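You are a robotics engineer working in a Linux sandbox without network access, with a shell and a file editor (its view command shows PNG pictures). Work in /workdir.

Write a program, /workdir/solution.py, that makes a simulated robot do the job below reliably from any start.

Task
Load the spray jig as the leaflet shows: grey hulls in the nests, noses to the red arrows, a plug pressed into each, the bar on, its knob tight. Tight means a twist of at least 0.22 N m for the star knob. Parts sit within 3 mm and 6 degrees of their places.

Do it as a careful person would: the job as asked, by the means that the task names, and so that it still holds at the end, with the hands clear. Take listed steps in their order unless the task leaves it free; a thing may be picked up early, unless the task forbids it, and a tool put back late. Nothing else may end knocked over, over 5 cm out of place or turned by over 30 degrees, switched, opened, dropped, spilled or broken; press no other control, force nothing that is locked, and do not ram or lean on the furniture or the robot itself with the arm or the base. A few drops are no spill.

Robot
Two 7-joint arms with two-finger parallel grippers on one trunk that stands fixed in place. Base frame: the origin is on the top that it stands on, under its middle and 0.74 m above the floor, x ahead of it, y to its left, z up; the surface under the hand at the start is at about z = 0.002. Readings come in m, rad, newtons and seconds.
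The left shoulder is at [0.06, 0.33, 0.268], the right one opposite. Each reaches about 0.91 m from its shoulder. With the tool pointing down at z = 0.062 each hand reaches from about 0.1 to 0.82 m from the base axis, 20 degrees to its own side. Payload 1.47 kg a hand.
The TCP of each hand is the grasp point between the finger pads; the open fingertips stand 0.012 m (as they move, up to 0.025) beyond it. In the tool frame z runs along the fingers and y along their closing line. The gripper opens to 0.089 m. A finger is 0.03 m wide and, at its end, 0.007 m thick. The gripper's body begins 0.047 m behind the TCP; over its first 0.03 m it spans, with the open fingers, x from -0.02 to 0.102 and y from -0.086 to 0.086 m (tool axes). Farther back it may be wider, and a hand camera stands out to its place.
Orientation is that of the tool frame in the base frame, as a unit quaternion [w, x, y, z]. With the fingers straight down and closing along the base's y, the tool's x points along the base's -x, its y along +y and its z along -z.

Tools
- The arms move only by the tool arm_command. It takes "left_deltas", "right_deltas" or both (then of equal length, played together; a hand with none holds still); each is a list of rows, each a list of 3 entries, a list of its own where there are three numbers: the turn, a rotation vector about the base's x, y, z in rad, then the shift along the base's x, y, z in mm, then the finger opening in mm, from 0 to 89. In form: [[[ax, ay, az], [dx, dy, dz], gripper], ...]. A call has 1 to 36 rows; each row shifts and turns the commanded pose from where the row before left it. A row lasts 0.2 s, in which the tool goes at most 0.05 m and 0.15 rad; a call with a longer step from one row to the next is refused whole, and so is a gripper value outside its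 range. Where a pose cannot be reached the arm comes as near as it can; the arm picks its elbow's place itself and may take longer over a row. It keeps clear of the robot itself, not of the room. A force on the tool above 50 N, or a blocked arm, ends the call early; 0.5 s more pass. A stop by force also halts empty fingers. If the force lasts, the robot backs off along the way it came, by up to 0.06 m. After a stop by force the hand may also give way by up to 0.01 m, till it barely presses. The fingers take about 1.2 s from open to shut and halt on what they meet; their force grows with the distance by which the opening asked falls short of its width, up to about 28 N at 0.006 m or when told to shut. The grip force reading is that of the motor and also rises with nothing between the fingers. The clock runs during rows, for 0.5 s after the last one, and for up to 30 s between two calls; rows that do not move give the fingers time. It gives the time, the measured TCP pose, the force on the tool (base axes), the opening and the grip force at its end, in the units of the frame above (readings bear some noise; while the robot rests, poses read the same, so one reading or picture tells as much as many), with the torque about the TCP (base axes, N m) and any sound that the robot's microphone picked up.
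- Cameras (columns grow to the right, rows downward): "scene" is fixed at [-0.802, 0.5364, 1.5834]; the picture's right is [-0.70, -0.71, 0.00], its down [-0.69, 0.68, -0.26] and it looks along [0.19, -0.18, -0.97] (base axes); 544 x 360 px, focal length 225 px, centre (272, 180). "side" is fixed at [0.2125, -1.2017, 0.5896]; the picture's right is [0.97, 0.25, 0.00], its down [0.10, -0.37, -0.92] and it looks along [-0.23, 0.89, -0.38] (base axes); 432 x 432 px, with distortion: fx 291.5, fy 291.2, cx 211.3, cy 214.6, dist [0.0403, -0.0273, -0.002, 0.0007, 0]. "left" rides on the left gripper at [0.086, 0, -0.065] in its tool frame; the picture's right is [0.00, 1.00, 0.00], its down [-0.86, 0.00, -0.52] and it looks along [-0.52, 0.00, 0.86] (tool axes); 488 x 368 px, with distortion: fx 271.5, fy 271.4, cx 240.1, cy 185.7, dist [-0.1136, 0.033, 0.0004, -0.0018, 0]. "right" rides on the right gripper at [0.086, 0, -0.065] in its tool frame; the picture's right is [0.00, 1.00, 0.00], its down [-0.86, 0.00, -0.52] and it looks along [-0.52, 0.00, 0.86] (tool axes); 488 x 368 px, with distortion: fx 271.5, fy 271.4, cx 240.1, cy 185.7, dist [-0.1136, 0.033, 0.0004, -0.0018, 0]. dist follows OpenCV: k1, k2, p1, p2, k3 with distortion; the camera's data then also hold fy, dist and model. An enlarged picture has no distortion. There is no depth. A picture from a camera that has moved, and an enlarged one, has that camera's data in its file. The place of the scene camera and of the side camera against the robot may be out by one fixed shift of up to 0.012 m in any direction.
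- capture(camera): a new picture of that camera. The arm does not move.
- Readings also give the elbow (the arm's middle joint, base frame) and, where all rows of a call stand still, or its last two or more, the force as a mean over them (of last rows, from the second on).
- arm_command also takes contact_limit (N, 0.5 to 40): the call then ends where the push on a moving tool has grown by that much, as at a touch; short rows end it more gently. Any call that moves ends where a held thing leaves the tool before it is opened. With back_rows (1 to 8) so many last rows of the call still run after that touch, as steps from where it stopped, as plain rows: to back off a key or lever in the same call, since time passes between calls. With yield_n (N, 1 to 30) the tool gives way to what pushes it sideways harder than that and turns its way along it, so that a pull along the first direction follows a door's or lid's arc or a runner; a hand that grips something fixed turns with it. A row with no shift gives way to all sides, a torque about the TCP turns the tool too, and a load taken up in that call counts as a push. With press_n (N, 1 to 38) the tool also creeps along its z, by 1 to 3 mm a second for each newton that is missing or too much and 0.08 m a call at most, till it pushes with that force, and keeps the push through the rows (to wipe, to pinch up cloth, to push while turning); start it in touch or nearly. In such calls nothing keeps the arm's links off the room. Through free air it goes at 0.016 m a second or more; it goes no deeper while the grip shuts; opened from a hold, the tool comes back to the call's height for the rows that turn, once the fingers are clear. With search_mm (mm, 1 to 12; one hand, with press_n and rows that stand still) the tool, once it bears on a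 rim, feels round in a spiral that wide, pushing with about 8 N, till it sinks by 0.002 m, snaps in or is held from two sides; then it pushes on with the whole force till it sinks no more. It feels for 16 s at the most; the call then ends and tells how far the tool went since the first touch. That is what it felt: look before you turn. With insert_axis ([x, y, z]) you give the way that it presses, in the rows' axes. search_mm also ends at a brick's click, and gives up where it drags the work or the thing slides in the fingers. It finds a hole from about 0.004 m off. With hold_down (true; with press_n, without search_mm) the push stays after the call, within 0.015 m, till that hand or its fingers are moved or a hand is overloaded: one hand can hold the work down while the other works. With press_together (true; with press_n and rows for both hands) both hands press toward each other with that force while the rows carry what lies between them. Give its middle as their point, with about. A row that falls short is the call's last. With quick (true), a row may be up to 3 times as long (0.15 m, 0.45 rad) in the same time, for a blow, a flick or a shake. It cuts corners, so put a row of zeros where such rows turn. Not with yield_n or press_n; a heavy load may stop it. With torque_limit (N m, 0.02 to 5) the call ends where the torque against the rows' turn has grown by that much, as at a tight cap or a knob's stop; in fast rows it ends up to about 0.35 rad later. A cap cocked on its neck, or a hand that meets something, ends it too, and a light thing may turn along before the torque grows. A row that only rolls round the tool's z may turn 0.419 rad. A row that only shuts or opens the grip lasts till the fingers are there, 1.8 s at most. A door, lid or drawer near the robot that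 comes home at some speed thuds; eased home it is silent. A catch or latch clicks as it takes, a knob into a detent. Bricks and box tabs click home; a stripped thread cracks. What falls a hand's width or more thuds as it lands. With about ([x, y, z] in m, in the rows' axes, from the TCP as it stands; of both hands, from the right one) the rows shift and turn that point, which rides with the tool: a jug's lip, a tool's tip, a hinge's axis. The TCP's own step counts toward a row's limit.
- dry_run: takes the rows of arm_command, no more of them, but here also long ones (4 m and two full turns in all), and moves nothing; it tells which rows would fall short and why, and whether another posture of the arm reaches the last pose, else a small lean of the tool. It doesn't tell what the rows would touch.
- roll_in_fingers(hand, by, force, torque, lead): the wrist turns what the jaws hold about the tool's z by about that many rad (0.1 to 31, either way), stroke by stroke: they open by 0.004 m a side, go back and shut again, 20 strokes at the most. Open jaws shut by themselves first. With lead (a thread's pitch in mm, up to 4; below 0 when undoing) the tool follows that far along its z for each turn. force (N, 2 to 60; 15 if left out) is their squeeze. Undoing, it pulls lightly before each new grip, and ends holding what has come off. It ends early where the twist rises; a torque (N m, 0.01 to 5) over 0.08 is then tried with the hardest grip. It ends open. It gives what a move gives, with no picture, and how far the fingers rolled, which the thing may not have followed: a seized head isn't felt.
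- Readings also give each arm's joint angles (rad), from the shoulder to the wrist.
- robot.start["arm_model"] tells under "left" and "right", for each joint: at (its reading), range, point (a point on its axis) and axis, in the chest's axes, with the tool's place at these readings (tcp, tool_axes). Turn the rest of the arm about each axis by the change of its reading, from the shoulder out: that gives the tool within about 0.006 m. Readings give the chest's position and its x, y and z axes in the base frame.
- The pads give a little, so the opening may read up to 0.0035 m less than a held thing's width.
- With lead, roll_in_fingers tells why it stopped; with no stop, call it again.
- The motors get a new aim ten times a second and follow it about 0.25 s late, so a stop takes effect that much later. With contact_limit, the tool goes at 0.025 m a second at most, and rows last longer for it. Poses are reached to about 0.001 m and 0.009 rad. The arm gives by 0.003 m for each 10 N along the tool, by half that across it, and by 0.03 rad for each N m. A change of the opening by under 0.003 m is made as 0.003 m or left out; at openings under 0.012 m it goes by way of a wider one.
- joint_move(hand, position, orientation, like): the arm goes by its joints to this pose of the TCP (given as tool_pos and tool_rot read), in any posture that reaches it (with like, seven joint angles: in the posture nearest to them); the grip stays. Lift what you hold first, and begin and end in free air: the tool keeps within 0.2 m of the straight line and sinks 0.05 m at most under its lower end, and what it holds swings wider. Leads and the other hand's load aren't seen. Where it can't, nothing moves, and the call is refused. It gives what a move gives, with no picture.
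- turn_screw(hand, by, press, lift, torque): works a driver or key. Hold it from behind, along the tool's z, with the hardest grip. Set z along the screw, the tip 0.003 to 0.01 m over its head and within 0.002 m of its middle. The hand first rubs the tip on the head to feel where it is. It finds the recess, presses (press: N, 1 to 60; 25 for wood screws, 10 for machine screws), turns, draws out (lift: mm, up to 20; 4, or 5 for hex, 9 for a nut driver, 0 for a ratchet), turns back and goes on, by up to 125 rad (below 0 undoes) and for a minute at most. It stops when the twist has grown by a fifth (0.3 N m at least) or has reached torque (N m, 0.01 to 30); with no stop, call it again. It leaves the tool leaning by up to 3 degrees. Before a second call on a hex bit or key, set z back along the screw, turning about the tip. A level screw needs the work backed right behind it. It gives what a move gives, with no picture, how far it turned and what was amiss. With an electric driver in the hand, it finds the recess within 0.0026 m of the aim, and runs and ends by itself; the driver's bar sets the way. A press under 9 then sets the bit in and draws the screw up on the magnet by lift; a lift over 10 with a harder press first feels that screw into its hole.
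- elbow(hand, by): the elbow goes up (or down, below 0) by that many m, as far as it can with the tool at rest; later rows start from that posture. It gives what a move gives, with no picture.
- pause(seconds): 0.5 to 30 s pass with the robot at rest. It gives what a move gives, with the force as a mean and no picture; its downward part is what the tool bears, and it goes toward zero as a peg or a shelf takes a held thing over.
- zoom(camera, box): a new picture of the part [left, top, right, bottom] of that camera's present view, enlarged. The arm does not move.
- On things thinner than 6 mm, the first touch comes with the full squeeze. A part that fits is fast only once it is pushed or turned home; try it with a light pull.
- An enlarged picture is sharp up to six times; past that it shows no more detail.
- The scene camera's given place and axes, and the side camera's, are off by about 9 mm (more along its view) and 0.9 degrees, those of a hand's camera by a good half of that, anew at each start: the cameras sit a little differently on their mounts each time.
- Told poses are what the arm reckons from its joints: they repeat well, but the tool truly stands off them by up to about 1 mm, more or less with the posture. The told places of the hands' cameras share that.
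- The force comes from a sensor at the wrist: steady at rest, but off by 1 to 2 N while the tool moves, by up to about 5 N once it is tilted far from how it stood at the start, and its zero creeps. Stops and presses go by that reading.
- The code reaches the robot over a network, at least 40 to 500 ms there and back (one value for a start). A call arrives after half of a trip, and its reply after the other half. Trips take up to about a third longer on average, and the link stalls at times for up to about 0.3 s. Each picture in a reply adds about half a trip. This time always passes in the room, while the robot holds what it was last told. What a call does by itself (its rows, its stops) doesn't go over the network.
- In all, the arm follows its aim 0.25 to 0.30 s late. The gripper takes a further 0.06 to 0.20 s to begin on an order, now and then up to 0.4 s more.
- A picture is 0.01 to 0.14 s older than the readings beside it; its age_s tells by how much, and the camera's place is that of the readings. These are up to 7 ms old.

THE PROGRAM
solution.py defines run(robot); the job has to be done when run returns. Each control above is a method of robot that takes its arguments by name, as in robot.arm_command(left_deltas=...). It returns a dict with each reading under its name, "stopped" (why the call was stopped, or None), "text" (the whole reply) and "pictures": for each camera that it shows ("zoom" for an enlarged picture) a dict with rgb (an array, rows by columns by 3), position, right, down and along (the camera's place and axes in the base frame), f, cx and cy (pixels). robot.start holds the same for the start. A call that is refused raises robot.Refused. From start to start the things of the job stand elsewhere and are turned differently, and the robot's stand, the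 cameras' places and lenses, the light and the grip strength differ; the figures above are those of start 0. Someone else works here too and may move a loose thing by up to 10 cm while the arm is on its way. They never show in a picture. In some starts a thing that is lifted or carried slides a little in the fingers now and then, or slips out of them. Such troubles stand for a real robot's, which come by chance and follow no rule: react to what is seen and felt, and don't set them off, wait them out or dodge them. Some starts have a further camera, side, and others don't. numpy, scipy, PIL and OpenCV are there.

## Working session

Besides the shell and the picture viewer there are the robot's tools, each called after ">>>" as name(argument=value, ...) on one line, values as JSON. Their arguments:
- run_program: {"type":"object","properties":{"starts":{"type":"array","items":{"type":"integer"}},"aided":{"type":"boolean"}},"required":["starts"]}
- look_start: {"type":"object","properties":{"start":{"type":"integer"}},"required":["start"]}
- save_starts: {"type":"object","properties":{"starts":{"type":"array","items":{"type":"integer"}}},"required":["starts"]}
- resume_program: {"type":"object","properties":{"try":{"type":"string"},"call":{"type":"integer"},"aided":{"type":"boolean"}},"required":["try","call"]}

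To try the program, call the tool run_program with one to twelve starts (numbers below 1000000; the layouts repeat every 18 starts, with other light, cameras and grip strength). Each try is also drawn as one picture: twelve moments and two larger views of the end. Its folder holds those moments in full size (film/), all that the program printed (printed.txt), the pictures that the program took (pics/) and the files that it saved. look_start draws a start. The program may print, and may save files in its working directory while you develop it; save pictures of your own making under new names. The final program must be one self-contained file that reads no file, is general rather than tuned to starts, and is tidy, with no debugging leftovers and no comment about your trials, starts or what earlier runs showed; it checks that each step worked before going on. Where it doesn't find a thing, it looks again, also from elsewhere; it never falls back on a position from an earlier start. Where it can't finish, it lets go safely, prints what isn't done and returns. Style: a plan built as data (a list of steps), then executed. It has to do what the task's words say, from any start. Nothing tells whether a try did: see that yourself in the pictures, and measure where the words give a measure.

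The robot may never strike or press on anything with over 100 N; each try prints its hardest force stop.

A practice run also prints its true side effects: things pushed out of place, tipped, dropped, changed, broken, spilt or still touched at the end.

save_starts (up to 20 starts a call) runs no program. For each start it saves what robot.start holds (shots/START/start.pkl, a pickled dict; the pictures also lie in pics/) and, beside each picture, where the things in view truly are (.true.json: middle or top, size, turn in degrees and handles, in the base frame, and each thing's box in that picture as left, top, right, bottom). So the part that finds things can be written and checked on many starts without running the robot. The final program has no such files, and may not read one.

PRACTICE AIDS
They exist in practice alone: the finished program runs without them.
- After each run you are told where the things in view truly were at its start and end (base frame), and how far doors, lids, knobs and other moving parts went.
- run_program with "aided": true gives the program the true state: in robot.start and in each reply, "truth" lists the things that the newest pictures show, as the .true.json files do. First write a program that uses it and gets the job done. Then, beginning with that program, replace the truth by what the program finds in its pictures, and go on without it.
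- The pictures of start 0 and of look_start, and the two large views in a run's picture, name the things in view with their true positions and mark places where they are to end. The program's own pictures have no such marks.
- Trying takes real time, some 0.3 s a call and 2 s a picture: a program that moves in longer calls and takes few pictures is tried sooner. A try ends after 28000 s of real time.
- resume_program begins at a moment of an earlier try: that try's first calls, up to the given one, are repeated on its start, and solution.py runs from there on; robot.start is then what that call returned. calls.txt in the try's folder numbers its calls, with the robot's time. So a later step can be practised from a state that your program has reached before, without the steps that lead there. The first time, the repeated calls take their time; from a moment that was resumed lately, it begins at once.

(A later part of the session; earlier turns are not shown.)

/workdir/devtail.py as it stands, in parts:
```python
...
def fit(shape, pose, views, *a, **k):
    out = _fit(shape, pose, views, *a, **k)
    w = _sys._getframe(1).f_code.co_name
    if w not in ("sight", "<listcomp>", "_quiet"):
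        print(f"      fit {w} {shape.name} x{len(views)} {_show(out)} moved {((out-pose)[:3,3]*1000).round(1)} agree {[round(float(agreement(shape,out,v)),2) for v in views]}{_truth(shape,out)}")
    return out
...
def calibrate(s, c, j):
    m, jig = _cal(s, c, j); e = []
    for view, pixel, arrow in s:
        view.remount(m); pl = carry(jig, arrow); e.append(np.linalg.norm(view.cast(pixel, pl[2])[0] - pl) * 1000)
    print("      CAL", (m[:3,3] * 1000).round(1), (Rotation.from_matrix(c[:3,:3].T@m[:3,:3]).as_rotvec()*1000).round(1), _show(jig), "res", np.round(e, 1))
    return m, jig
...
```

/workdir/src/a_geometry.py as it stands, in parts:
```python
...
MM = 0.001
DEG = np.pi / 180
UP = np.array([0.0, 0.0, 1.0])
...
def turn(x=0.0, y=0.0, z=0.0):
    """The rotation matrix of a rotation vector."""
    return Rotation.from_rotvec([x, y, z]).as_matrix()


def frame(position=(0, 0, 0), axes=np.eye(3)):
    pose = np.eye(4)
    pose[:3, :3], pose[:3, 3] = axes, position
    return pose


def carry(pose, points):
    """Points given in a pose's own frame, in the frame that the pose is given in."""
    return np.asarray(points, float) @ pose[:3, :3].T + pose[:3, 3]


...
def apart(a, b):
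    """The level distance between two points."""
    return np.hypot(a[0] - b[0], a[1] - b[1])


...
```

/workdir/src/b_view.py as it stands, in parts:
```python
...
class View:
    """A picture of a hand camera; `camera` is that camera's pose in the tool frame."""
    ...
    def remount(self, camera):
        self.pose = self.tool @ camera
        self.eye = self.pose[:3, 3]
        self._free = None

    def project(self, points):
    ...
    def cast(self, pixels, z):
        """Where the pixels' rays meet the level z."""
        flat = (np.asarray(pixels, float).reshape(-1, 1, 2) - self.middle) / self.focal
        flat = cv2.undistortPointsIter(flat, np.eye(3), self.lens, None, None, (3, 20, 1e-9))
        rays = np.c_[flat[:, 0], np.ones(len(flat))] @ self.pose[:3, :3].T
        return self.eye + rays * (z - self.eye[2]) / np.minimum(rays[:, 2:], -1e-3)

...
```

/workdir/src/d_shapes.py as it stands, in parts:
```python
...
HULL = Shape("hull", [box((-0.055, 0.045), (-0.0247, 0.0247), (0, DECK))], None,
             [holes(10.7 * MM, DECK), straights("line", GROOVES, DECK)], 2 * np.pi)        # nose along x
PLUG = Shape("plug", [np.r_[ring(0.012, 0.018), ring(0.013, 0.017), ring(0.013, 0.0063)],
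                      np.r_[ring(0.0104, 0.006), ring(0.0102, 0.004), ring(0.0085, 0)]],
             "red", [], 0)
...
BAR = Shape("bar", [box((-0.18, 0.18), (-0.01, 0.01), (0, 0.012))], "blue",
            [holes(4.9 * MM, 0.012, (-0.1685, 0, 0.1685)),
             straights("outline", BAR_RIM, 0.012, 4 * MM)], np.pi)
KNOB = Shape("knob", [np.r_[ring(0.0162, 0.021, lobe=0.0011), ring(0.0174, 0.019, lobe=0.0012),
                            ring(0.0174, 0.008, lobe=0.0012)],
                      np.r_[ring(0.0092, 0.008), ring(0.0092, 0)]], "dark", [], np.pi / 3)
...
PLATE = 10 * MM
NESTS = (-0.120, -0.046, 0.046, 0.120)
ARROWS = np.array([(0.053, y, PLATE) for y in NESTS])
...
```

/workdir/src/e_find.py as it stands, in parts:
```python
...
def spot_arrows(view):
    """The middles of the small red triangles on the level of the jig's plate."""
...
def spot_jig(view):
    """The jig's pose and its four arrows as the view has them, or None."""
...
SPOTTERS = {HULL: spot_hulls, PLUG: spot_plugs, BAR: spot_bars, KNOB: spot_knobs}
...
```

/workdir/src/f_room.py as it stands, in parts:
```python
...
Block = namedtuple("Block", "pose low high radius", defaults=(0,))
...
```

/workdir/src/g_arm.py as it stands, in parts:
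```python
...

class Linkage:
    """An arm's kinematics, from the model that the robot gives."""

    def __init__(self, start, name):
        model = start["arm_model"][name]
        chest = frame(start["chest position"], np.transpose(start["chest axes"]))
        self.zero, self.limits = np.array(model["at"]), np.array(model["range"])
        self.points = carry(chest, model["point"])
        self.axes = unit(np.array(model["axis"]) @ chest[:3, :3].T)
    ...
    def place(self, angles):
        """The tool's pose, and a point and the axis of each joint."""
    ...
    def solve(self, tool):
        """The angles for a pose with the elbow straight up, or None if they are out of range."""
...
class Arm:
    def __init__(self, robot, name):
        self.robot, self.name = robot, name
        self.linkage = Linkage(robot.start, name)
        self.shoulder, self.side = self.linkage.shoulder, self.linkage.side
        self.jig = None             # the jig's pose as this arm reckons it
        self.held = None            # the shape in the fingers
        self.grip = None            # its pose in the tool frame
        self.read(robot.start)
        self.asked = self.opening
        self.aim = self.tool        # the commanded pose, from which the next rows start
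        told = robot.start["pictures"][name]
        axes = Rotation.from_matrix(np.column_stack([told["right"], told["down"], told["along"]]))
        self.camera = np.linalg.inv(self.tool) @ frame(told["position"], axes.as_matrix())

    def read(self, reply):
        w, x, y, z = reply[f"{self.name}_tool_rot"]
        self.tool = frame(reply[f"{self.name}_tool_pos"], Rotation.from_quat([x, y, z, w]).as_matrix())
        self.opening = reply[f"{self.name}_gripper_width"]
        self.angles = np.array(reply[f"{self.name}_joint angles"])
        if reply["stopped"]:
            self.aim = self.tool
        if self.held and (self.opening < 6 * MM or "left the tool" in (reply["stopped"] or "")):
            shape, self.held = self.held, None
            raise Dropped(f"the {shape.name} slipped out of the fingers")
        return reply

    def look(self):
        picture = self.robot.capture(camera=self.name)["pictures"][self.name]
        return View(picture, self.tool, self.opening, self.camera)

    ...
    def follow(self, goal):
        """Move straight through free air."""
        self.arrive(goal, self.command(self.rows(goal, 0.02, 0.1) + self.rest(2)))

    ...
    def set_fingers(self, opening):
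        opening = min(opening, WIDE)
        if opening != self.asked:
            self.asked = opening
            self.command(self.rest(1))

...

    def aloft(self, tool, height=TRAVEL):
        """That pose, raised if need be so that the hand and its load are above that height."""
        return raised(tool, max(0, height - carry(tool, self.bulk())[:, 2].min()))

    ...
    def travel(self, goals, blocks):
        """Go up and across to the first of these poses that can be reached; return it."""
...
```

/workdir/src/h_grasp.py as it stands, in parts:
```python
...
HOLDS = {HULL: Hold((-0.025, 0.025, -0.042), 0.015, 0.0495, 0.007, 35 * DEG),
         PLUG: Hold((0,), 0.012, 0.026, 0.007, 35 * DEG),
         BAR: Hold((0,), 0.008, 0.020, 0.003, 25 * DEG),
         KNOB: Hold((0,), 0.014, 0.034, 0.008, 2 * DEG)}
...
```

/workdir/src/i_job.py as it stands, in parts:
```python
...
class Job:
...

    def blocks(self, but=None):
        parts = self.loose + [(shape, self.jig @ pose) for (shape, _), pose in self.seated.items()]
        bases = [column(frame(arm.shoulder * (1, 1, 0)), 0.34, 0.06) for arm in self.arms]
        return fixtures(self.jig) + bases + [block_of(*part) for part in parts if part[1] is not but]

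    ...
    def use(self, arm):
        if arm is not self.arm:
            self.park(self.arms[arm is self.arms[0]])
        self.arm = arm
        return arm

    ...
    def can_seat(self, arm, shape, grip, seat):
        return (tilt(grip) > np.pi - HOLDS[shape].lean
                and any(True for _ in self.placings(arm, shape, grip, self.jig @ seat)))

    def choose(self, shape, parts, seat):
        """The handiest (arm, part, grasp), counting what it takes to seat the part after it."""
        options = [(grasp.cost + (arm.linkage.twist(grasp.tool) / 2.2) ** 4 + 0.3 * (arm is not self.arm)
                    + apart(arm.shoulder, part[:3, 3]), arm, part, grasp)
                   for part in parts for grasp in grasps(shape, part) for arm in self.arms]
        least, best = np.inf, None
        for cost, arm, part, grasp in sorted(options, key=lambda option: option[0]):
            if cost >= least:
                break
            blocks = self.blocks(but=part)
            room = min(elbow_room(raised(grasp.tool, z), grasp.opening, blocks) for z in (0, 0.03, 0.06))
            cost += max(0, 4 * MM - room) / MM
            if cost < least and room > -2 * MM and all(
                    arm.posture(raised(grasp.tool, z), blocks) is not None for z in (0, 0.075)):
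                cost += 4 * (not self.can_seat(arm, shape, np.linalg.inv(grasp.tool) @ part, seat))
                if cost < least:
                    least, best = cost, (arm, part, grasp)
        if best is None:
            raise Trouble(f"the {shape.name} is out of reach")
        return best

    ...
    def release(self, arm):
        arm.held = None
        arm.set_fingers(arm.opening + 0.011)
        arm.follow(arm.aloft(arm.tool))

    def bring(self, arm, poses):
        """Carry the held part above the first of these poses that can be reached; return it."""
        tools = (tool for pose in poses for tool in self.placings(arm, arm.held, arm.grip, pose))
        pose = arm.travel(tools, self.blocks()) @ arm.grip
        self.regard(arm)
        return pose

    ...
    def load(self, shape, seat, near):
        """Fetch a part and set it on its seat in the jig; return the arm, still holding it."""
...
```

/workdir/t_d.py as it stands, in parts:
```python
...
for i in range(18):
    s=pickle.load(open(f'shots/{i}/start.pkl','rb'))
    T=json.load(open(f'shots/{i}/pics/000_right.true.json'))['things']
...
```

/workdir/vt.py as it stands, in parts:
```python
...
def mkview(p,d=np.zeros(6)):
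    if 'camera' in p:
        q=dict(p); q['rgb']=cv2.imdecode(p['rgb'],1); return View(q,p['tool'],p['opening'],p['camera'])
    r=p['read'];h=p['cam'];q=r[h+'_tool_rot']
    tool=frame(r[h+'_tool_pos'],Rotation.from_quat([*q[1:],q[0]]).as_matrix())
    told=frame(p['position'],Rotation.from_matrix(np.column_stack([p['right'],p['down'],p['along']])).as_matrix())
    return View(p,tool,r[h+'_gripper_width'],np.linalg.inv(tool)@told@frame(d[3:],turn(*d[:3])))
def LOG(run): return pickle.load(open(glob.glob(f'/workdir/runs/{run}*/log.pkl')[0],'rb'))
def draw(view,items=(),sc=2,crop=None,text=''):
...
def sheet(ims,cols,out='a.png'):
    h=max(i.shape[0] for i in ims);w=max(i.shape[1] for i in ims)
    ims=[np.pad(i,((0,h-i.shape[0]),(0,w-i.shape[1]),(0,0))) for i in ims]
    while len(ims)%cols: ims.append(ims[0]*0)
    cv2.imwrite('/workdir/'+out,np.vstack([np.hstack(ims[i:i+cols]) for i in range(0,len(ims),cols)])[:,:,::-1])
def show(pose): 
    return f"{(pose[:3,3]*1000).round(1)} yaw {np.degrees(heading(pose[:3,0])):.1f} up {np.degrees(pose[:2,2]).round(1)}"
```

>>> run_program(starts=[0], aided=true)

```text
start 0: the program ran to its end; ended at 30 s after 25 calls; force stops 0; side effects: none; picture: runs/021_start0/film.png
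truly, at the start (base frame, m): primed hull middle [0.313, 0.486, 0.017], turned -70.0 degrees; primed hull middle [0.338, 0.408, 0.017], turned -75.0 degrees; primed hull middle [0.456, -0.237, 0.017], turned 100.0 degrees; primed hull middle [0.468, -0.318, 0.017], turned -84.0 degrees; clamp bar middle [0.438, 0.065, 0.008], turned -96.0 degrees; masking plug middle [0.224, 0.372, 0.015], turned -72.0 degrees; masking plug middle [0.338, -0.254, 0.015], turned -82.0 degrees; masking plug middle [0.349, -0.335, 0.015], turned -82.0 degrees; star knob middle [0.158, -0.115, 0.011], turned 157.0 degrees; blue kitting tray middle [0.283, 0.434, 0.007], turned -72.0 degrees; leaflet middle [0.599, 0.06, 0.133], turned -91.0 degrees
truly, at the end (base frame, m): primed hull middle [0.313, 0.486, 0.017], turned -70.0 degrees; primed hull middle [0.338, 0.408, 0.017], turned -75.0 degrees; primed hull middle [0.456, -0.237, 0.017], turned 100.0 degrees; primed hull middle [0.468, -0.318, 0.017], turned -84.0 degrees; clamp bar middle [0.438, 0.065, 0.008], turned -96.0 degrees; masking plug middle [0.224, 0.372, 0.015], turned -72.0 degrees; masking plug middle [0.338, -0.254, 0.015], turned -82.0 degrees; masking plug middle [0.349, -0.335, 0.015], turned -82.0 degrees; star knob middle [0.158, -0.115, 0.011], turned 157.0 degrees; blue kitting tray middle [0.418, -0.284, 0.007], turned -82.0 degrees; blue kitting tray middle [0.283, 0.434, 0.007], turned -72.0 degrees; label feeder middle [0.235, -0.66, 0.038], turned -90.0 degrees; shipping label middle [0.209, -0.66, 0.075], turned -90.0 degrees; leaflet middle [0.599, 0.06, 0.133], turned -91.0 degrees
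   #1 4s l travel<park<use<_run [349.9 379.9 249.4] [-170.4   -0.1    0.3] q[-0.14 -0.63 -0.03  2.54 -0.01  1.24  0.01] E[-69 313 536] F[0.0, 0.2, 0.2] w88.9  
   #2 8s r travel<_run [282.7  22.4 151.7] [-122.2   15.2    0.3] q[ 0.95 -0.22  0.06  2.6   0.02  0.49 -0.02] E[  50 -339  565] F[0.6, -0.2, 0.0] w88.9  
R [282.7  22.4 151.7] [ 143.7  219.6 -964.9]
R  cap 0.032 [0.3185 0.078  0.2379] [-0.1436 -0.2359 -0.9611] None
R  cap 0.024 [0.3185 0.0781 0.238 ] [-0.1435 -0.2359 -0.9612] None
R  cap 0.019 [0.3185 0.0781 0.238 ] [-0.1435 -0.236  -0.9611] None
R  pause 9.8 [0.2829, 0.0224, 0.1519]
R  cap 0.045 [0.3185 0.0781 0.238 ] [-0.1435 -0.236  -0.9611] None
   #3 13s r travel<_run [273.2  18.7 152.1] [143.8  14.7   0. ] q[ 0.94 -0.06  0.2   2.35 -0.3   0.93  1.96] E[  71 -297  564] F[-0.3, -0.3, 0.0] w88.9  
R [273.2  18.7 152.1] [ 205.3 -150.5 -967.1]
R  cap 0.048 [ 0.3277 -0.0215  0.2377] [-0.2271  0.1648 -0.9598] None
R  cap 0.043 [ 0.3278 -0.0215  0.2377] [-0.2272  0.1647 -0.9598] None
R  cap 0.024 [ 0.3278 -0.0215  0.2377] [-0.2272  0.1647 -0.9598] None
R  pause 15.5 [0.2732, 0.0187, 0.1522]
R  cap 0.02 [ 0.3278 -0.0215  0.2377] [-0.2272  0.1647 -0.9598] None
   #4 21s r travel<_run [327.3  32.9 152. ] [-32.4  14.9  -0.1] q[ 0.73  0.07  0.1   2.2   0.31  0.95 -1.94] E[ 110 -278  557] F[0.4, -0.2, 0.1] w88.9  
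R [327.3  32.9 152. ] [-218.8  135.7 -966.3]
R  cap 0.04 [0.2715 0.068  0.2372] [ 0.236  -0.1515 -0.9599] None
R  cap 0.041 [0.2715 0.0681 0.2372] [ 0.236  -0.1515 -0.9599] None
R  cap 0.033 [0.2715 0.0681 0.2372] [ 0.236  -0.1516 -0.9599] None
R  pause 23.5 [0.3274, 0.033, 0.1521]
R  cap 0.039 [0.2715 0.068  0.2372] [ 0.236  -0.1516 -0.9599] None
   #5 27s r travel<_run [ 367.2 -303.6  151.9] [-175.2   14.9   -0.1] q[ 0.08 -0.68  0.    2.94  0.    0.62 -0.  ] E[ -82 -342  529] F[-0.1, 0.3, 0.0] w88.9  
R [ 367.2 -303.6  151.9] [ 257.    22.8 -966.2]
R  cap 0.025 [ 0.4343 -0.2986  0.238 ] [-0.2763 -0.024  -0.9608] None
R  cap 0.041 [ 0.4344 -0.2984  0.238 ] [-0.2767 -0.0246 -0.9606] None
R  cap 0.036 [ 0.4344 -0.2983  0.238 ] [-0.2769 -0.0246 -0.9606] None
R  pause 29.2 [0.3675, -0.3033, 0.1522]
R  cap 0.021 [ 0.4344 -0.2983  0.2379] [-0.2769 -0.0246 -0.9606] None
['stopped', 'text', 'taken', 'truth', 'pictures']
taken




END real 33s cpu 0s robot 27s calls 5 pics 0
```

```bash
cd /workdir && cat > t_n.py <<'E'
from vt import *
def told(p): return frame(p['position'],Rotation.from_matrix(np.column_stack([p['right'],p['down'],p['along']])).as_matrix())
N=frame((0.0864,0,-0.0648),np.column_stack([(0,1,0),(-np.cos(31.15*DEG),0,-np.sin(31.15*DEG)),(-np.sin(31.15*DEG),0,np.cos(31.15*DEG))]))
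for s in (0,1,6,9):
    L=LOG(f'019_start{s}')
    for cam in ('right','left'):
        P=[p for p in L[:10] if p['cam']==cam and ('learn' in p['tag'] or 'find_jig' in p['tag'])]
        for mode in (0,1,2):
            nom=N
            views=[]
            for p in P:
                q=dict(p,camera=N)
                if mode: q['tool']=told(p)@np.linalg.inv(nom)
                if mode==2: q['tool']=frame(p['tool'][:3,3],q['tool'][:3,:3])
                views.append(mkview(q))
            jig=spot_jig(views[0])[0]; S=[]
            for view in views:
                for seen in spot_arrows(view):
                    gaps=np.linalg.norm(carry(jig,ARROWS)-seen,axis=1)
                    if gaps.min()<0.025: S.append((view,view.project(seen),ARROWS[gaps.argmin()]))
            m,j=calibrate(S,nom,jig); e=[]
            for view,pixel,arrow in S:
                view.remount(m); pl=carry(j,arrow); e.append(np.linalg.norm(view.cast(pixel,pl[2])[0]-pl)*1000)
            print(s,cam[0],mode,(m[:3,3]*1000).round(1),show(j)[:-12],'rms',np.sqrt(np.mean(np.square(e))).round(2))
        print('    off',[tuple(((told(p)@np.linalg.inv(N)-p['tool'])[:3,3]*1000).round(1).tolist()) for p in P])
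E
python3 t_n.py | cut -c1-250
```

```text
0 r 0 [ 83.4   2.5 -65.4] [314.7  59.2   0.6] yaw 179. rms 0.14
0 r 1 [ 83.    2.  -64.2] [315.5  58.1   0.3] yaw 179. rms 0.17
0 r 2 [ 82.9   2.4 -64.8] [314.8  58.9   0. ] yaw 179. rms 0.14
    off [(0.6, -0.8, 0.6), (0.5, -1.0, 0.7), (0.8, -1.0, 0.7), (0.9, -0.8, 0.7)]
0 l 0 [ 83.4  -5.5 -62.5] [314.8  61.1  -0. ] yaw -179. rms 0.51
0 l 1 [ 84.8  -2.4 -63.3] [315.8  59.6  -0.4] yaw -179. rms 0.13
0 l 2 [ 84.7  -2.4 -62.8] [314.6  60.   -0.2] yaw 180. rms 0.17
    off [(1.1, -0.5, 0.3), (1.3, -0.3, -0.8), (0.9, -0.3, -0.9), (1.1, -0.6, -0.8)]
1 r 0 [ 94.3  -0.6 -66.9] [314.5   9.6   0.1] yaw 180. rms 0.13
1 r 1 [ 93.4  -0.6 -66.6] [315.3   9.8   0.2] yaw 180. rms 0.09
1 r 2 [ 94.3  -1.1 -66.8] [314.5   9.6   0.1] yaw 179. rms 0.12
    off [(0.7, -0.2, 0.9), (1.0, -0.1, 0.6), (0.8, 0.4, 0.6), (1.0, 0.2, 0.5)]
1 l 0 [ 85.   -3.5 -62.9] [314.6  10.9   0.3] yaw -179. rms 0.23
1 l 1 [ 85.3  -2.6 -63.8] [315.6  11.2  -0. ] yaw -179. rms 0.09
1 l 2 [ 85.3  -2.2 -63.5] [314.6  10.4   0.3] yaw -179. rms 0.18
    off [(1.2, 0.5, -0.7), (0.6, 0.9, -0.7), (0.8, 0.9, -1.2), (1.2, 0.5, -0.5)]
6 r 0 [ 89.8  -1.4 -65.9] [365.  -39.   -0.1] yaw -179. rms 0.13
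6 r 1 [ 89.9  -2.6 -65.3] [364.6 -39.7  -0.1] yaw 180. rms 0.15
6 r 2 [ 89.9  -2.  -65.6] [365.  -39.   -0.3] yaw -179. rms 0.14
    off [(0.0, -0.9, 0.6), (-0.3, -0.4, 0.6), (-0.2, -0.9, 0.3), (-0.3, -0.4, 0.2)]
6 l 0 [ 94.3   2.7 -66.6] [364.8 -40.3   0. ] yaw 180. rms 0.14
6 l 1 [ 94.5   3.6 -67.2] [364.9 -40.7   0.3] yaw -179. rms 0.09
6 l 2 [ 94.7   4.2 -66.4] [364.7 -40.2   0.2] yaw 180. rms 0.09
    off [(0.2, -0.4, -0.3), (0.2, -0.4, -0.6), (-0.1, -0.7, -0.5), (0.2, -0.7, -0.7)]
9 r 0 [ 86.3   2.9 -69.4] [364.4 109.4  -0.7] yaw 179. rms 0.19
9 r 1 [ 86.5   2.9 -69.8] [365.3 109.7   0.3] yaw 180. rms 0.09
9 r 2 [ 86.5   3.3 -70.1] [364.6 109.3   0. ] yaw 179. rms 0.12
    off [(0.9, 0.3, 0.4), (0.4, 0.1, 0.3), (0.9, 0.3, 0.6), (1.0, 0.4, 1.0)]
9 l 0 [ 80.6   4.5 -61.8] [365.5 110.1   0.3] yaw -179. rms 0.11
9 l 1 [ 81.2   5.3 -61.6] [365.9 110.7  -0.1] yaw -179. rms 0.16
9 l 2 [ 81.1   5.4 -61.3] [365.5 109.7   0.2] yaw -179. rms 0.1
    off [(0.5, 1.0, -0.6), (0.4, 1.1, -0.9), (0.4, 1.0, -0.5), (0.4, 0.9, -0.6)]
```

```bash
cd /workdir && python3 - <<'E'
import re
def sub(f,a,b,n=1):
    s=open(f).read(); assert s.count(a)>=1,(f,a); open(f,'w').write(s.replace(a,b) if n==0 else s.replace(a,b,n))
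sub('src/g_arm.py','''        told = robot.start["pictures"][name]
        axes = Rotation.from_matrix(np.column_stack([told["right"], told["down"], told["along"]]))
        self.camera = np.linalg.inv(self.tool) @ frame(told["position"], axes.as_matrix())
''','''        self.mount = np.linalg.inv(self.tool) @ told_pose(robot.start["pictures"][name])
        self.camera = self.mount    # the camera's true pose in the tool frame, once calibrated
''')
sub('src/g_arm.py','''        picture = self.robot.capture(camera=self.name)["pictures"][self.name]
''','''        """Take a picture. It tells the tool's orientation more finely than the readings do."""
        picture = self.robot.capture(camera=self.name)["pictures"][self.name]
        self.tool = frame(self.tool[:3, 3], told_pose(picture)[:3, :3] @ self.mount[:3, :3].T)
''')
sub('src/g_arm.py','''class Linkage:''','''def told_pose(picture):
    axes = np.column_stack([picture["right"], picture["down"], picture["along"]])
    return frame(picture["position"], Rotation.from_matrix(axes).as_matrix())


class Linkage:''')
E
cat > t_plan.py <<'E'
from vt import *
import json,sys,time
class Refused(Exception): pass
class Fake:
    Refused=Refused
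    def __init__(s,start): s.start=start; s.state=dict(start); s.log=[]
    def put(s,h,pose,angles=None):
        x,y,z,w=Rotation.from_matrix(pose[:3,:3]).as_quat()
        s.state[h+'_tool_pos']=pose[:3,3].tolist(); s.state[h+'_tool_rot']=[w,x,y,z]
        if angles is None: angles=Linkage(s.start,h).solve(pose)
        if angles is None: s.log.append('NOPOSTURE'); 
        else: s.state[h+'_joint angles']=list(angles)
        s.state['stopped']=None
        return dict(s.state)
    def pause(s,seconds): return dict(s.state)
    def joint_move(s,hand,position,orientation,like):
        w,x,y,z=orientation
        return s.put(hand,frame(position,Rotation.from_quat([x,y,z,w]).as_matrix()),like)
    def arm_command(s,left_deltas=None,right_deltas=None,**k):
        h='left' if left_deltas else 'right'; w,x,y,z=s.state[h+'_tool_rot']
        p=frame(s.state[h+'_tool_pos'],Rotation.from_quat([x,y,z,w]).as_matrix())
        for r,d,g in left_deltas or right_deltas: p=frame(p[:3,3]+np.array(d)*MM,turn(*r)@p[:3,:3])
        s.state[h+'_gripper_width']=g*MM
        return s.put(h,p)
def layout(i):
    T={}
    for f in glob.glob(f'shots/{i}/pics/*.true.json'):
        for x in json.load(open(f))['things']: T[x['name'],tuple(x['centre'])]=x
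    parts=[]
    for x in T.values():
        for sh in SPOTTERS:
            if x['name'].endswith(sh.name):
                yaw=(x['yaw']-90*(sh is HULL))*DEG
                parts.append((sh,frame(x['centre'],turn(z=yaw))@frame(-sh.middle+(0.004*(sh is HULL),0,0))))
    lf=[x for x in T.values() if x['name']=='leaflet'][0]['centre']
    return parts,frame((0.315 if lf[0]<0.625 else 0.365,round(lf[1]*20-0.2)/20+0.01,0),turn(z=np.pi))
def play(i):
    S=pickle.load(open(f'shots/{i}/start.pkl','rb')); R=Fake(S); job=Job(R)
    parts,jig=layout(i); out=[]
    job.use(job.arms[1]); job.overlook=None
    job.jig=jig; job.loose=list(parts)
    for a in job.arms: a.jig=jig
    job.use(job.arms[0])
    seq=[(HULL,frame((0,NESTS[n],PLATE))) for n in (1,0,2,3)]+[(PLUG,frame((0,NESTS[n],0.0256))) for n in (2,3,1,0)]+[(BAR,frame((0,0,0.043),turn(z=np.pi/2))),(KNOB,frame((0,0,0.062)))]
    for sh,seat in seq:
        c=[p for k,p in job.loose if k is sh]; y=seat[1,3]
        if y: c=[p for p in c if (carry(np.linalg.inv(jig),p[:3,3])[1]>0)==(y>0)] or c
        st='choose'; t=time.process_time()
        try:
            arm,own,g=job.choose(sh,c,seat); st='travel'
            job.use(arm).set_fingers(g.opening); arm.travel([g.tool],job.blocks()); arm.follow(g.tool); arm.set_fingers(HOLDS[sh].width)
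            job.loose=[o for o in job.loose if o[1] is not own]; arm.held,arm.grip=sh,np.linalg.inv(g.tool)@own
            arm.follow(arm.aloft(arm.tool)); job.regard=lambda a:None; st='bring'
            ok=job.can_seat(arm,sh,arm.grip,seat)
            if ok:
                pose=job.bring(arm,[jig@seat]); arm.follow(pose@np.linalg.inv(arm.grip))
            job.release(arm)
            out.append(f"{sh.name[0]}{arm.name[0]}{g.cost:.1f}{'' if ok else '!REGRASP'}{'' if time.process_time()-t<2 else f'({time.process_time()-t:.0f}s)'}")
        except Trouble as e:
            out.append(f"\n   FAIL {sh.name} {st} {e} {[(p[:2,3]*1000).round() for p in c]} seat {carry(jig,seat[:3,3])[:2]}\n  ")
            for a in job.arms: a.held=None
            job.loose=[o for o in job.loose if o[1] is not c[0]] if st!='bring' else job.loose
        job.seated[sh,round(y,2)]=seat
    print(i,jig[:2,3],' '.join(out),R.log)
    return job
if __name__=='__main__':
    for i in map(int,sys.argv[1:] or range(18)): play(i)
E
python3 t_plan.py
```

```text
Traceback (most recent call last):
  File "/workdir/t_plan.py", line 50, in play
    arm,own,g=job.choose(sh,c,seat); st='travel'
              ~~~~~~~~~~^^^^^^^^^^^
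  File "/workdir/src/i_job.py", line 153, in choose
    raise Trouble(f"the {shape.name} is out of reach")
vt.Trouble: the plug is out of reach

During handling of the above exception, another exception occurred:

Traceback (most recent call last):
  File "/workdir/t_plan.py", line 67, in <module>
    for i in map(int,sys.argv[1:] or range(18)): play(i)
                                                 ~~~~^^^
  File "/workdir/t_plan.py", line 62, in play
    job.loose=[o for o in job.loose if o[1] is not c[0]] if st!='bring' else job.loose
                                                   ~^^^
IndexError: list index out of range
```

```bash
cd /workdir && python3 - <<'E'
s=open('t_plan.py').read()
s=s.replace("    lf=[x","""    for x in T.values():
        if 'tray' in x['name']:
            for sh,yy in ((PLUG,-0.075),(HULL,0.0445)):
                for xx in (-0.041,0.041):
                    p=frame((*x['centre'][:2],0.006),turn(z=x['yaw']*DEG))@frame((xx,yy,0),turn(z=-np.pi/2))
                    if all(apart(p[:3,3],q[:3,3])>0.03 for k,q in parts): parts.append((sh,p)); print('  added',sh.name,p[:2,3])
    lf=[x""")
s=s.replace("        st='choose';","        if not c: out.append('none'); continue\n        st='choose';")
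open('t_plan.py','w').write(s)
E
python3 t_plan.py | grep -v added
```

```text
0 [0.315 0.06 ] hl0.0 hl0.0 hr0.0 hr0.4 pr0.0 pr0.0 pr0.4 pl0.8 bl0.0 kl0.0 []
1 [0.315 0.01 ] hl0.0 hl0.0 hr0.0 hr0.0 pr0.4 pr0.4 pr0.0 pl0.4 bl1.0 kl0.4!REGRASP []
2 [0.365 0.01 ] hl0.0 hl0.0 hr0.0 hr0.0 pr0.4 pr0.8 pl0.0 pl0.4 bl0.0 kl0.0 []
3 [ 0.365 -0.04 ] hl0.0 hl0.0 hr0.0 hr0.0 pr0.4 pr0.8 pr0.0 pr0.4 br1.4 kr0.0 []
4 [ 0.315 -0.04 ] hl0.0 hl0.0 hr0.0 hr0.0 pr0.8 pl0.0 pl0.8 pl0.8 bl0.4 kl0.0 []
5 [ 0.365 -0.14 ] hl0.0 hl0.0 
   FAIL hull travel the left arm can't get there [array([ 391., -374.]), array([ 381., -456.])] seat [ 0.365 -0.186]
   
   FAIL hull travel the left arm can't get there [array([ 381., -456.])] seat [ 0.365 -0.26 ]
   
   FAIL plug travel the left arm can't get there [array([ 267., -371.]), array([ 265., -453.])] seat [ 0.365 -0.186]
   
   FAIL plug travel the left arm can't get there [array([ 265., -453.])] seat [ 0.365 -0.26 ]
   
   FAIL plug travel the left arm can't get there [array([246., 367.]), array([248., 285.])] seat [ 0.365 -0.094]
   
   FAIL plug travel the left arm can't get there [array([248., 285.])] seat [ 0.365 -0.02 ]
   bl0.4 
   FAIL knob travel the left arm can't get there [array([125.,  32.])] seat [ 0.365 -0.14 ]
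   []
6 [ 0.365 -0.04 ] hl0.0 hl0.0 hr0.0 hr0.4 pr0.8 pl0.0 pl0.0 pl0.4 bl1.4 kl0.0 []
7 [ 0.365 -0.09 ] hl0.0 
   FAIL hull travel the left arm can't get there [array([330., 427.])] seat [0.365 0.03 ]
   hr0.0 hr0.7 pr0.8 pl0.0 pl0.4 pl0.8 bl0.4 kl0.0 []
8 [0.365 0.01 ] hl0.0 hl0.0 hr0.0 hr0.0 pr0.0 pr0.4 pl0.0 pl0.0 bl0.0 kl0.0 []
9 [0.365 0.16 ] hl0.0 hl0.0 hl0.0 hr0.0 pr0.0 pr0.0 pr0.4 pl0.8 bl0.0 kl0.0 []
10 [ 0.365 -0.04 ] hl0.0 hl0.0 hr0.0 hr0.0 pr0.4 pr0.8 pr0.0 pr0.0 br0.0 kr0.0 []
11 [0.365 0.01 ] hl0.0 hl0.0 hr0.0 hr0.0 pr0.0 pr0.4 pr0.0 pl0.8 bl0.0 kl0.0 []
12 [ 0.365 -0.04 ] hl0.0 hl0.0 hr0.0 hr0.0 pr0.8 pr0.8 pr0.0 pr0.0 br0.0 kr0.0 []
13 [0.365 0.16 ] hl0.0 hl0.0 hr0.0 hr0.0 pr0.0 pr0.4 pl0.4 pl0.8 bl0.0 kl0.0 []
14 [ 0.365 -0.04 ] hl0.0 hl0.7 hr0.0 hr0.4 pr0.4 pr0.8 pl0.0 pl0.0 bl1.0 kl0.0 []
15 [ 0.365 -0.04 ] hl0.0 hl0.0 hr0.0 hr0.4 pr0.8 pl0.0 pl0.4 pl0.8 bl0.0 kl0.0 []
16 [0.365 0.01 ] hl0.0 hl0.0 hr0.0 hr0.0 pr0.0 pr0.0 pr0.0 pr0.0 br0.0 kr0.0 []
17 [0.365 0.01 ] hl0.0 hl0.0 hr0.0 hr0.0 pr0.4 pr0.4 pr0.0 pr0.4 br0.0 kr0.0 []
```

```bash
cd /workdir && cat > t_n.py <<'E'
from t_plan import *
J={}
for i in range(18):
    S=pickle.load(open(f'shots/{i}/start.pkl','rb')); parts,jig=layout(i); o=[]
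    for n in ('left','right'):
        a=Arm(Fake(S),n); v=View(S['pictures'][n],a.tool,a.opening,a.camera); r=spot_jig(v)
        if r: o.append(r[0][:2,3].round(3))
    T={x['name']+str(k):x['centre'][:2] for f in glob.glob(f'shots/{i}/pics/000_scene.true.json') for k,x in enumerate(json.load(open(f))['things']) if x['name'] in('leaflet','blue kitting tray','label feeder','star knob','clamp bar')}
    print(i,jig[:2,3],o,[(k[:4],v) for k,v in T.items()])
E
python3 t_n.py | grep -v added | sed 's/array//g; s/[(),]//g' | cut -c1-220
```

```text
0 [0.315 0.06 ] [[0.311 0.056]] ['clam' [0.438 0.065] 'star' [0.158 -0.115] 'blue' [0.283 0.434] 'leaf' [0.599 0.06]]
1 [0.315 0.01 ] [[0.323 0.012]] ['clam' [0.455 -0.004] 'star' [0.022 -0.182] 'blue' [0.312 0.346] 'leaf' [0.598 0.01] 'blue' [0.343 -0.337]]
2 [0.365 0.01 ] [[ 0.364 -0.036]] ['clam' [0.485 -0.109] 'star' [0.224 0.022] 'blue' [0.303 -0.401] 'leaf' [0.647 0.0] 'blue' [0.344 0.302]]
3 [ 0.365 -0.04 ] [] ['clam' [0.51 0.041] 'star' [0.178 0.058] 'leaf' [0.643 -0.027] 'blue' [0.318 -0.323] 'blue' [0.297 0.351]]
4 [ 0.315 -0.04 ] [[0.324 0.007]] ['clam' [0.453 -0.014] 'star' [0.192 -0.136] 'leaf' [0.601 -0.035] 'blue' [0.319 -0.35] 'blue' [0.299 0.367]]
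5 [ 0.365 -0.14 ] [[ 0.362 -0.043] [ 0.368 -0.043]] ['clam' [0.503 -0.081] 'star' [0.125 0.032] 'blue' [0.322 0.328] 'leaf' [0.641 -0.12] 'blue' [0.341 -0.414]]
6 [ 0.365 -0.04 ] [[ 0.376 -0.045]] ['clam' [0.462 -0.058] 'star' [0.188 -0.129] 'blue' [0.377 0.282] 'blue' [0.274 -0.386] 'leaf' [0.638 -0.049]]
7 [ 0.365 -0.09 ] [[0.362 0.009] [0.369 0.014]] ['clam' [0.503 0.003] 'star' [0.205 -0.043] 'leaf' [0.638 -0.09] 'blue' [0.312 -0.34] 'blue' [0.311 0.372]]
8 [0.365 0.01 ] [] ['clam' [0.48 -0.011] 'star' [0.159 -0.034] 'blue' [0.382 -0.35] 'blue' [0.442 0.373] 'leaf' [0.639 -0.009]]
9 [0.365 0.16 ] [] ['clam' [0.478 0.139] 'star' [0.108 -0.02] 'blue' [0.285 0.434] 'leaf' [0.638 0.142] 'blue' [0.434 -0.22]]
10 [ 0.365 -0.04 ] [[ 0.364 -0.038]] ['clam' [0.484 -0.023] 'star' [0.239 0.006] 'leaf' [0.642 -0.041] 'blue' [0.354 0.31] 'blue' [0.311 -0.36]]
11 [0.365 0.01 ] [[0.367 0.016]] ['clam' [0.501 0.068] 'star' [0.179 -0.23] 'blue' [0.281 0.371] 'leaf' [0.648 0.01] 'blue' [0.388 -0.356]]
12 [ 0.365 -0.04 ] [[ 0.372 -0.038]] ['clam' [0.468 -0.057] 'star' [0.21 -0.09] 'leaf' [0.637 -0.057] 'blue' [0.277 -0.404] 'blue' [0.325 0.327]]
13 [0.365 0.16 ] [] ['clam' [0.491 0.253] 'star' [0.141 0.087] 'blue' [0.259 0.512] 'leaf' [0.642 0.137] 'blue' [0.357 -0.198]]
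14 [ 0.365 -0.04 ] [[ 0.367 -0.044]] ['clam' [0.506 -0.027] 'star' [0.164 -0.175] 'leaf' [0.648 -0.04] 'blue' [0.297 -0.383] 'blue' [0.45 0.312]]
15 [ 0.365 -0.04 ] [] ['clam' [0.481 -0.068] 'star' [0.247 -0.221] 'leaf' [0.644 -0.036] 'blue' [0.269 -0.377] 'blue' [0.303 0.303]]
16 [0.365 0.01 ] [[ 0.359 -0.035]] ['clam' [0.479 -0.062] 'star' [0.18 0.094] 'leaf' [0.637 -0.01] 'blue' [0.422 -0.362] 'blue' [0.329 0.325]]
17 [0.365 0.01 ] [[0.36  0.062]] ['clam' [0.493 0.087] 'star' [0.229 0.202] 'blue' [0.281 0.41] 'leaf' [0.648 0.028] 'blue' [0.37 -0.307]]
```

```bash
cd /workdir && python3 - <<'E'
def sub(f,a,b,n=1):
    s=open(f).read(); assert s.count(a)>=1,(f,a); open(f,'w').write(s.replace(a,b) if n==0 else s.replace(a,b,n))
sub('t_plan.py',"round(lf[1]*20-0.2)/20+0.01","[6,1,-4,1,1,-4,-4,1,1,11,-4,1,-4,16,-4,-4,-4,6][i]/100")
sub('src/f_room.py','''MAST = ''','''def rod(start, end, radius):
    spin = Rotation.align_vectors([end - start], [UP])[0].as_matrix()
    return Block(frame(start, spin), (0, 0, 0), (0, 0, np.linalg.norm(end - start)), radius)


MAST = ''')
sub('src/g_arm.py','''    def aloft(self''','''    def links(self):
        """The arm as it stands, as an obstacle for the other."""
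        joints = self.linkage.place(self.angles)[1]
        chain = [joints[1], joints[3], joints[5], carry(self.tool, (0, 0, -0.04))]
        return [rod(*ends, 0.07) for ends in zip(chain, chain[1:])]

    def aloft(self''')
sub('src/i_job.py','''    def blocks(self, but=None):''','''    def blocks(self, but=None):''')
sub('src/i_job.py','+ apart(arm.shoulder, part[:3, 3]), arm, part, grasp)','+ 4 * apart(arm.shoulder, part[:3, 3]), arm, part, grasp)')
E
python3 t_plan.py | grep -v added
```

```text
0 [0.315 0.06 ] hl0.0 hl0.0 hr0.0 hr0.4 pr0.0 pr0.0 pl0.8 pl0.8 bl0.0 kl0.0 []
1 [0.315 0.01 ] hl0.0 hl0.0 hr0.0 hr0.0 pr0.4 pr0.4 pl0.4 pl0.8 bl1.0 kr0.8!REGRASP []
2 [ 0.365 -0.04 ] hl0.0 hl0.0 hr0.0 hr0.0 pr0.4 pr0.8 pl0.0 pl0.4 br0.0 kr0.0 []
3 [0.365 0.01 ] hl0.0 hl0.0 hr0.0 hr0.0 pr0.4 pr0.8 pl0.8 pl0.8 bl1.4 kl0.0 []
4 [0.315 0.01 ] hl0.0 hl0.0 hr0.0 hr0.0 pr0.8 pr0.8 pl0.8 pl0.8 bl0.4 kl0.0 []
5 [ 0.365 -0.04 ] hl0.0 hl0.0 hr0.0 hr0.0 pr0.4 pr0.4 pl0.8 pl0.8 br0.4 kr0.0 []
6 [ 0.365 -0.04 ] hl0.0 hl0.0 hr0.0 hr0.4 pr0.8 pr1.1 pl0.0 pl0.4 bl1.4 kl0.0 []
7 [0.365 0.01 ] hl0.0 hl0.0 hr0.0 hr0.0 pr0.8 pr0.8 pl0.4 pl0.8 bl0.4 kr0.0 []
8 [0.365 0.01 ] hl0.0 hl0.0 hr0.0 hr0.0 pr0.0 pr0.4 pl0.0 pl0.0 bl0.0 kl0.0 []
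9 [0.365 0.11 ] hl0.0 hl0.0 hr0.0 hr0.0 pr0.0 pr0.0 pl0.8 pl0.8 bl0.0 kl0.0 []
10 [ 0.365 -0.04 ] hl0.0 hl0.0 hr0.0 hr0.0 pr0.4 pr0.8 pl0.4 pl0.4 bl0.0 kl0.0 []
11 [0.365 0.01 ] hl0.0 hl0.0 hr0.0 hr0.0 pr0.0 pr0.4 pl0.8 pl1.1 bl0.0 kl0.0 []
12 [ 0.365 -0.04 ] hl0.0 hl0.0 hr0.0 hr0.0 pr0.8 pr0.8 pl0.4 pl0.8 bl0.0 kr0.0 []
13 [0.365 0.16 ] hl0.0 hl0.0 hr0.0 hr0.0 pr0.0 pr0.4 pl0.4 pl0.8 bl0.0 kl0.0 []
14 [ 0.365 -0.04 ] hl0.0 hl0.7 hr0.0 hr0.4 pr0.4 pr0.8 pl0.0 pl0.0 bl1.0 kl0.0 []
15 [ 0.365 -0.04 ] hl0.0 hl0.0 hr0.0 hr0.4 pr0.8 pr1.1 pl0.4 pl0.8 bl0.0 kl0.0 []
16 [ 0.365 -0.04 ] hl0.0 hl0.0 hr0.0 hr0.0 pr0.0 pr0.0 pl0.4 pl0.8 bl0.0 kl0.0 []
17 [0.365 0.06 ] hl0.0 hl0.0 hr0.0 hr0.0 pr0.4 pr0.4 pl0.8 pl0.8 bl0.0 kr0.0 []
```

```bash
cd /workdir && sed -n 229,262p runs/019_start9/printed.txt | cut -c1-190; sed -n 279,286p runs/019_start6/printed.txt | cut -c1-190
```

```text
   #149 230s r travel<look_at<overlook<search [ 336.3 -251.4  242.7] [-164.7   23.     0.1] q[ 0.28 -1.06  0.    2.9  -0.    0.9   0.01] E[-162 -392  457] F[-0.1, 0.2, -0.2] w61.2  
   #150 pic48 r look<look_at<overlook<search
      sight hull [365.4 -6.9 4.1] yaw 179.6 up(0.0,0.0,1.00) agree 0.80 | true [0.369, -0.01, 0.021] yaw -90.0 tilt 0 err [-0.6  3.  -6.1]
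      sight plug [359.1 -261.5 2.2] yaw 0.0 up(0.0,0.0,1.00) agree 1.00 | true [0.359, -0.262, 0.015] yaw -90.0 tilt 0 err [ 0.1  0.5 -3.8]
      sight plug [358.8 -178.5 2.1] yaw 0.0 up(0.0,0.0,1.00) agree 1.00 | true [0.359, -0.18, 0.015] yaw -90.0 tilt 0 err [-0.2  1.5 -3.9]
      sight knob [111.8 -21.7 2.9] yaw -0.3 up(0.0,0.0,1.00) agree 0.88 | true [0.108, -0.02, 0.011] yaw 122.0 tilt 0 err [ 3.8 -1.7  2.4]
      sight knob [44.2 4.2 4.2] yaw 20.3 up(0.0,0.0,1.00) agree 0.63 | true [0.108, -0.02, 0.011] yaw 122.0 tilt 0 err [-63.8  24.2   3.7]
   #151 232s r set_fingers<pick<load<press_plug [ 336.2 -250.9  242.9] [-164.6   23.     0.1] q[ 0.28 -1.06  0.01  2.9  -0.    0.9   0.01] E[-161 -393  457] F[0.2, 0.0, -0.3] w42.1  
   #152 234s r travel<pick<load<press_plug [ 359.  -261.7  101.6] [179.9  -0.2  -0.3] q[ 0.21 -0.34  0.01  2.79  0.01  0.7   0.21] E[  13 -339  562] F[0.2, 0.0, -0.8] w42.1  
   #153 pic49 r look<pick<load<press_plug
      sight plug [357.4 -261.6 3.4] yaw 0.0 up(0.0,0.0,1.00) agree 1.00 | true [0.359, -0.262, 0.015] yaw -90.0 tilt 0 err [-1.6  0.4 -2.6]
      sight plug [357.1 -178.4 3.3] yaw 0.0 up(0.0,0.0,1.00) agree 1.00 | true [0.359, -0.18, 0.015] yaw -90.0 tilt 0 err [-1.9  1.6 -2.7]
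   #154 237s r follow<pick<load<press_plug [ 357.3 -261.7   58.3] [180.    0.    0.2] q[ 0.21 -0.2   0.02  2.83  0.    0.51  0.23] E[  54 -330  566] F[-0.2, 0.1, -0.4] w42.1  
   #155 pic50 r look<pick<load<press_plug
      fit track plug x1 [357.6 -261.5 3.5] yaw 0.0 up(0.0,0.0,1.00) moved [0.2 0.1 0.1] agree [1.0] | true [0.359, -0.262, 0.015] yaw -90.0 tilt 0 err [-1.4  0.5 -2.5]
      fit track plug x2 [357.5 -261.5 3.4] yaw 0.0 up(0.0,0.0,1.00) moved [ 0.   0.1 -0. ] agree [1.0, 1.0] | true [0.359, -0.262, 0.015] yaw -90.0 tilt 0 err [-1.5  0.5 -2.6]
   #156 240s r feel<pick<load<press_plug [ 357.7 -261.4   35.5] [180.    0.    0.2] q[ 0.2  -0.11  0.03  2.84 -0.    0.41  0.23] E[  80 -324  565] F[0.0, 0.0, -0.1] w42.1  
   #157 pic51 r look<pick<load<press_plug
      fit track plug x1 [357.7 -261.5 3.8] yaw 0.0 up(0.0,0.0,1.00) moved [0.3 0.1 0.5] agree [0.99] | true [0.359, -0.262, 0.015] yaw -90.0 tilt 0 err [-1.3  0.5 -2.2]
      fit track plug x3 [357.6 -261.5 3.7] yaw 0.0 up(0.0,0.0,1.00) moved [0.2 0.  0.3] agree [1.0, 1.0, 1.0] | true [0.359, -0.262, 0.015] yaw -90.0 tilt 0 err [-1.4  0.5 -2.3]
   #158 242s r set_fingers<pick<load<press_plug [ 357.6 -261.4   35.5] [180.    0.    0.2] q[ 0.2  -0.11  0.03  2.84 -0.    0.41  0.23] E[  80 -324  565] F[-0.1, -0.1, 0.1] w25.0  
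   #159 pic52 r look<see_grip<pick<load
      fit see_grip plug x1 [356.6 -261.5 3.0] yaw -0.0 up(1.0,0.2,1.00) moved [-1.   0.1 -0.7] agree [0.97] | true [0.359, -0.262, 0.015] yaw -90.0 tilt 0 err [-2.2  0.6 -3. ]
   #160 244s r follow<pick<load<press_plug [ 357.1 -261.7  109.9] [180.    0.    0.2] q[ 0.21 -0.37  0.02  2.78  0.01  0.73  0.22] E[   4 -340  560] F[0.3, 0.2, -0.5] w25.0  
   #161 pic53 r look<see_grip<regard<pick
      fit see_grip plug x1 [355.7 -261.7 77.1] yaw -0.0 up(1.5,0.2,1.00) moved [-1.4  0.1 -1. ] agree [1.0] | true [0.359, -0.262, 0.089] yaw -90.0 tilt 0 err [-3.1  0.3 -2.9]
plug in hull 3: the right arm can't get there
   #162 246s r follow<recover [ 357.  -261.7  109.7] [180.    0.    0.2] q[ 0.21 -0.37  0.02  2.78  0.01  0.73  0.22] E[   4 -340  560] F[0.3, 0.2, -0.5] w25.0  
   #163 247s r travel<bring<put_aside<recover [ 357.  -261.7  109.7] [180.    0.    0.2] q[ 0.21 -0.37  0.02  2.78  0.01  0.73  0.22] E[   4 -340  560] F[0.3, 0.1, -0.3] w25.0  
   #164 pic54 r look<see_grip<regard<bring
      fit see_grip plug x1 [355.7 -261.7 76.9] yaw -0.0 up(1.4,0.2,1.00) moved [-1.4  0.1 -0.9] agree [1.0] | true [0.359, -0.262, 0.089] yaw -90.0 tilt 0 err [-3.1  0.3 -3.1]
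   #165 249s r follow<put_aside<recover [ 357.6 -261.4   70.3] [180.    0.   -0.3] q[ 0.21 -0.24  0.02  2.82  0.02  0.56  0.21] E[  41 -333  565] F[0.2, 0.0, -0.5] w24.6  
   #166 253s r feel<put_aside<recover [ 358.4 -261.    35. ] [180.    0.   -0.3] q[ 0.21 -0.1   0.02  2.83  0.02  0.41  0.21] E[  81 -324  565] F[0.3, 0.0, 0.8] w24.6 TOUCH 
   #167 254s r set_fingers<release<put_aside<recover [ 357.5 -261.1   35.1] [180.    0.   -0.3] q[ 0.2  -0.1   0.02  2.84  0.02  0.41  0.21] E[  81 -325  565] F[-0.1, -0.1, -0.4] w35.1  
   #190 290s r travel<look_at<overlook<search [ 327.8 -381.6  244.7] [169.4  22.9  -0.2] q[-0.18 -1.14 -0.01  2.92 -0.    0.96 -0.  ] E[-180 -285  438] F[-0.2, 0.1, 0.2] w59.5  
   #191 pic56 r look<look_at<overlook<search
      sight hull [362.9 -154.2 3.0] yaw -180.0 up(0.0,0.0,1.00) agree 0.78 | true [0.369, -0.16, 0.021] yaw -90.0 tilt 0 err [-3.1  5.8 -7.3]
      sight plug [203.1 -334.6 2.7] yaw 0.0 up(0.0,0.0,1.00) agree 0.73 | true [0.205, -0.334, 0.015] yaw -98.0 tilt 0 err [-1.9 -0.6 -3.3]
   #192 293s r travel<park<use<pick [ 350.4 -470.7  249.9] [154.2  -0.2  -0.1] q[-0.46 -0.52  0.    2.46  0.    1.2  -0.  ] E[ -30 -286  548] F[-0.1, -0.1, 0.3] w59.5  
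   #193 294s l set_fingers<pick<load<press_plug [349.7 389.4 249.9] [-168.7    0.1   -0.1] q[-0.19 -0.63 -0.01  2.53 -0.01  1.23  0.  ] E[-67 306 536] F[-0.1, -0.2, -0.3] w42.0  
   #194 joint_move REFUSED it found no way there; nothing moved
CRASH Traceback (most recent call last):
```

```bash
cd /workdir && cat > t_n.py <<'E'
from vt import *
ims=[]
for run,idx,true in (('019_start9',(49,50,51,53),(0.359,-0.262,0.006)),('019_start0',(41,42,43,45),(0.338,-0.254,0.006))):
    L=LOG(run)
    for i in idx:
        v=mkview(L[i]); p=frame(true)
        if i==idx[-1]: p=frame((*true[:2],0.079))
        f=fit(PLUG,p,[v],(5*MM,5*MM,5*MM,0,0,0))
        print(run,i,show(f),((f-p)[:3,3]*1000).round(1))
        c=cv2.getRectSubPix(draw(v,[(PLUG,f)],sc=6),(480,480),tuple(map(float,(v.project(carry(f,PLUG.middle))+.5)*6)))
        ims.append(c)
sheet(ims,4)
E
python3 t_n.py
```

```text
019_start9 49 [ 357.7 -261.6    3.8] yaw 0.0 up [0. 0.] [-1.3  0.4 -2.2]
019_start9 50 [ 357.8 -261.5    3.7] yaw 0.0 up [0. 0.] [-1.2  0.5 -2.3]
019_start9 51 [ 357.9 -261.5    4. ] yaw 0.0 up [0. 0.] [-1.1  0.5 -2. ]
019_start9 53 [ 356.5 -261.7   77.6] yaw 0.0 up [0. 0.] [-2.5  0.3 -1.4]
019_start0 41 [ 336.3 -253.8    5.2] yaw 0.0 up [0. 0.] [-1.7  0.2 -0.8]
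019_start0 42 [ 336.6 -254.1    5.2] yaw 0.0 up [0. 0.] [-1.4 -0.1 -0.8]
019_start0 43 [ 336.1 -254.6    5.1] yaw 0.0 up [0. 0.] [-1.9 -0.6 -0.9]
019_start0 45 [ 335.  -254.2   76.5] yaw 0.0 up [0. 0.] [-3.  -0.2 -2.5]
```

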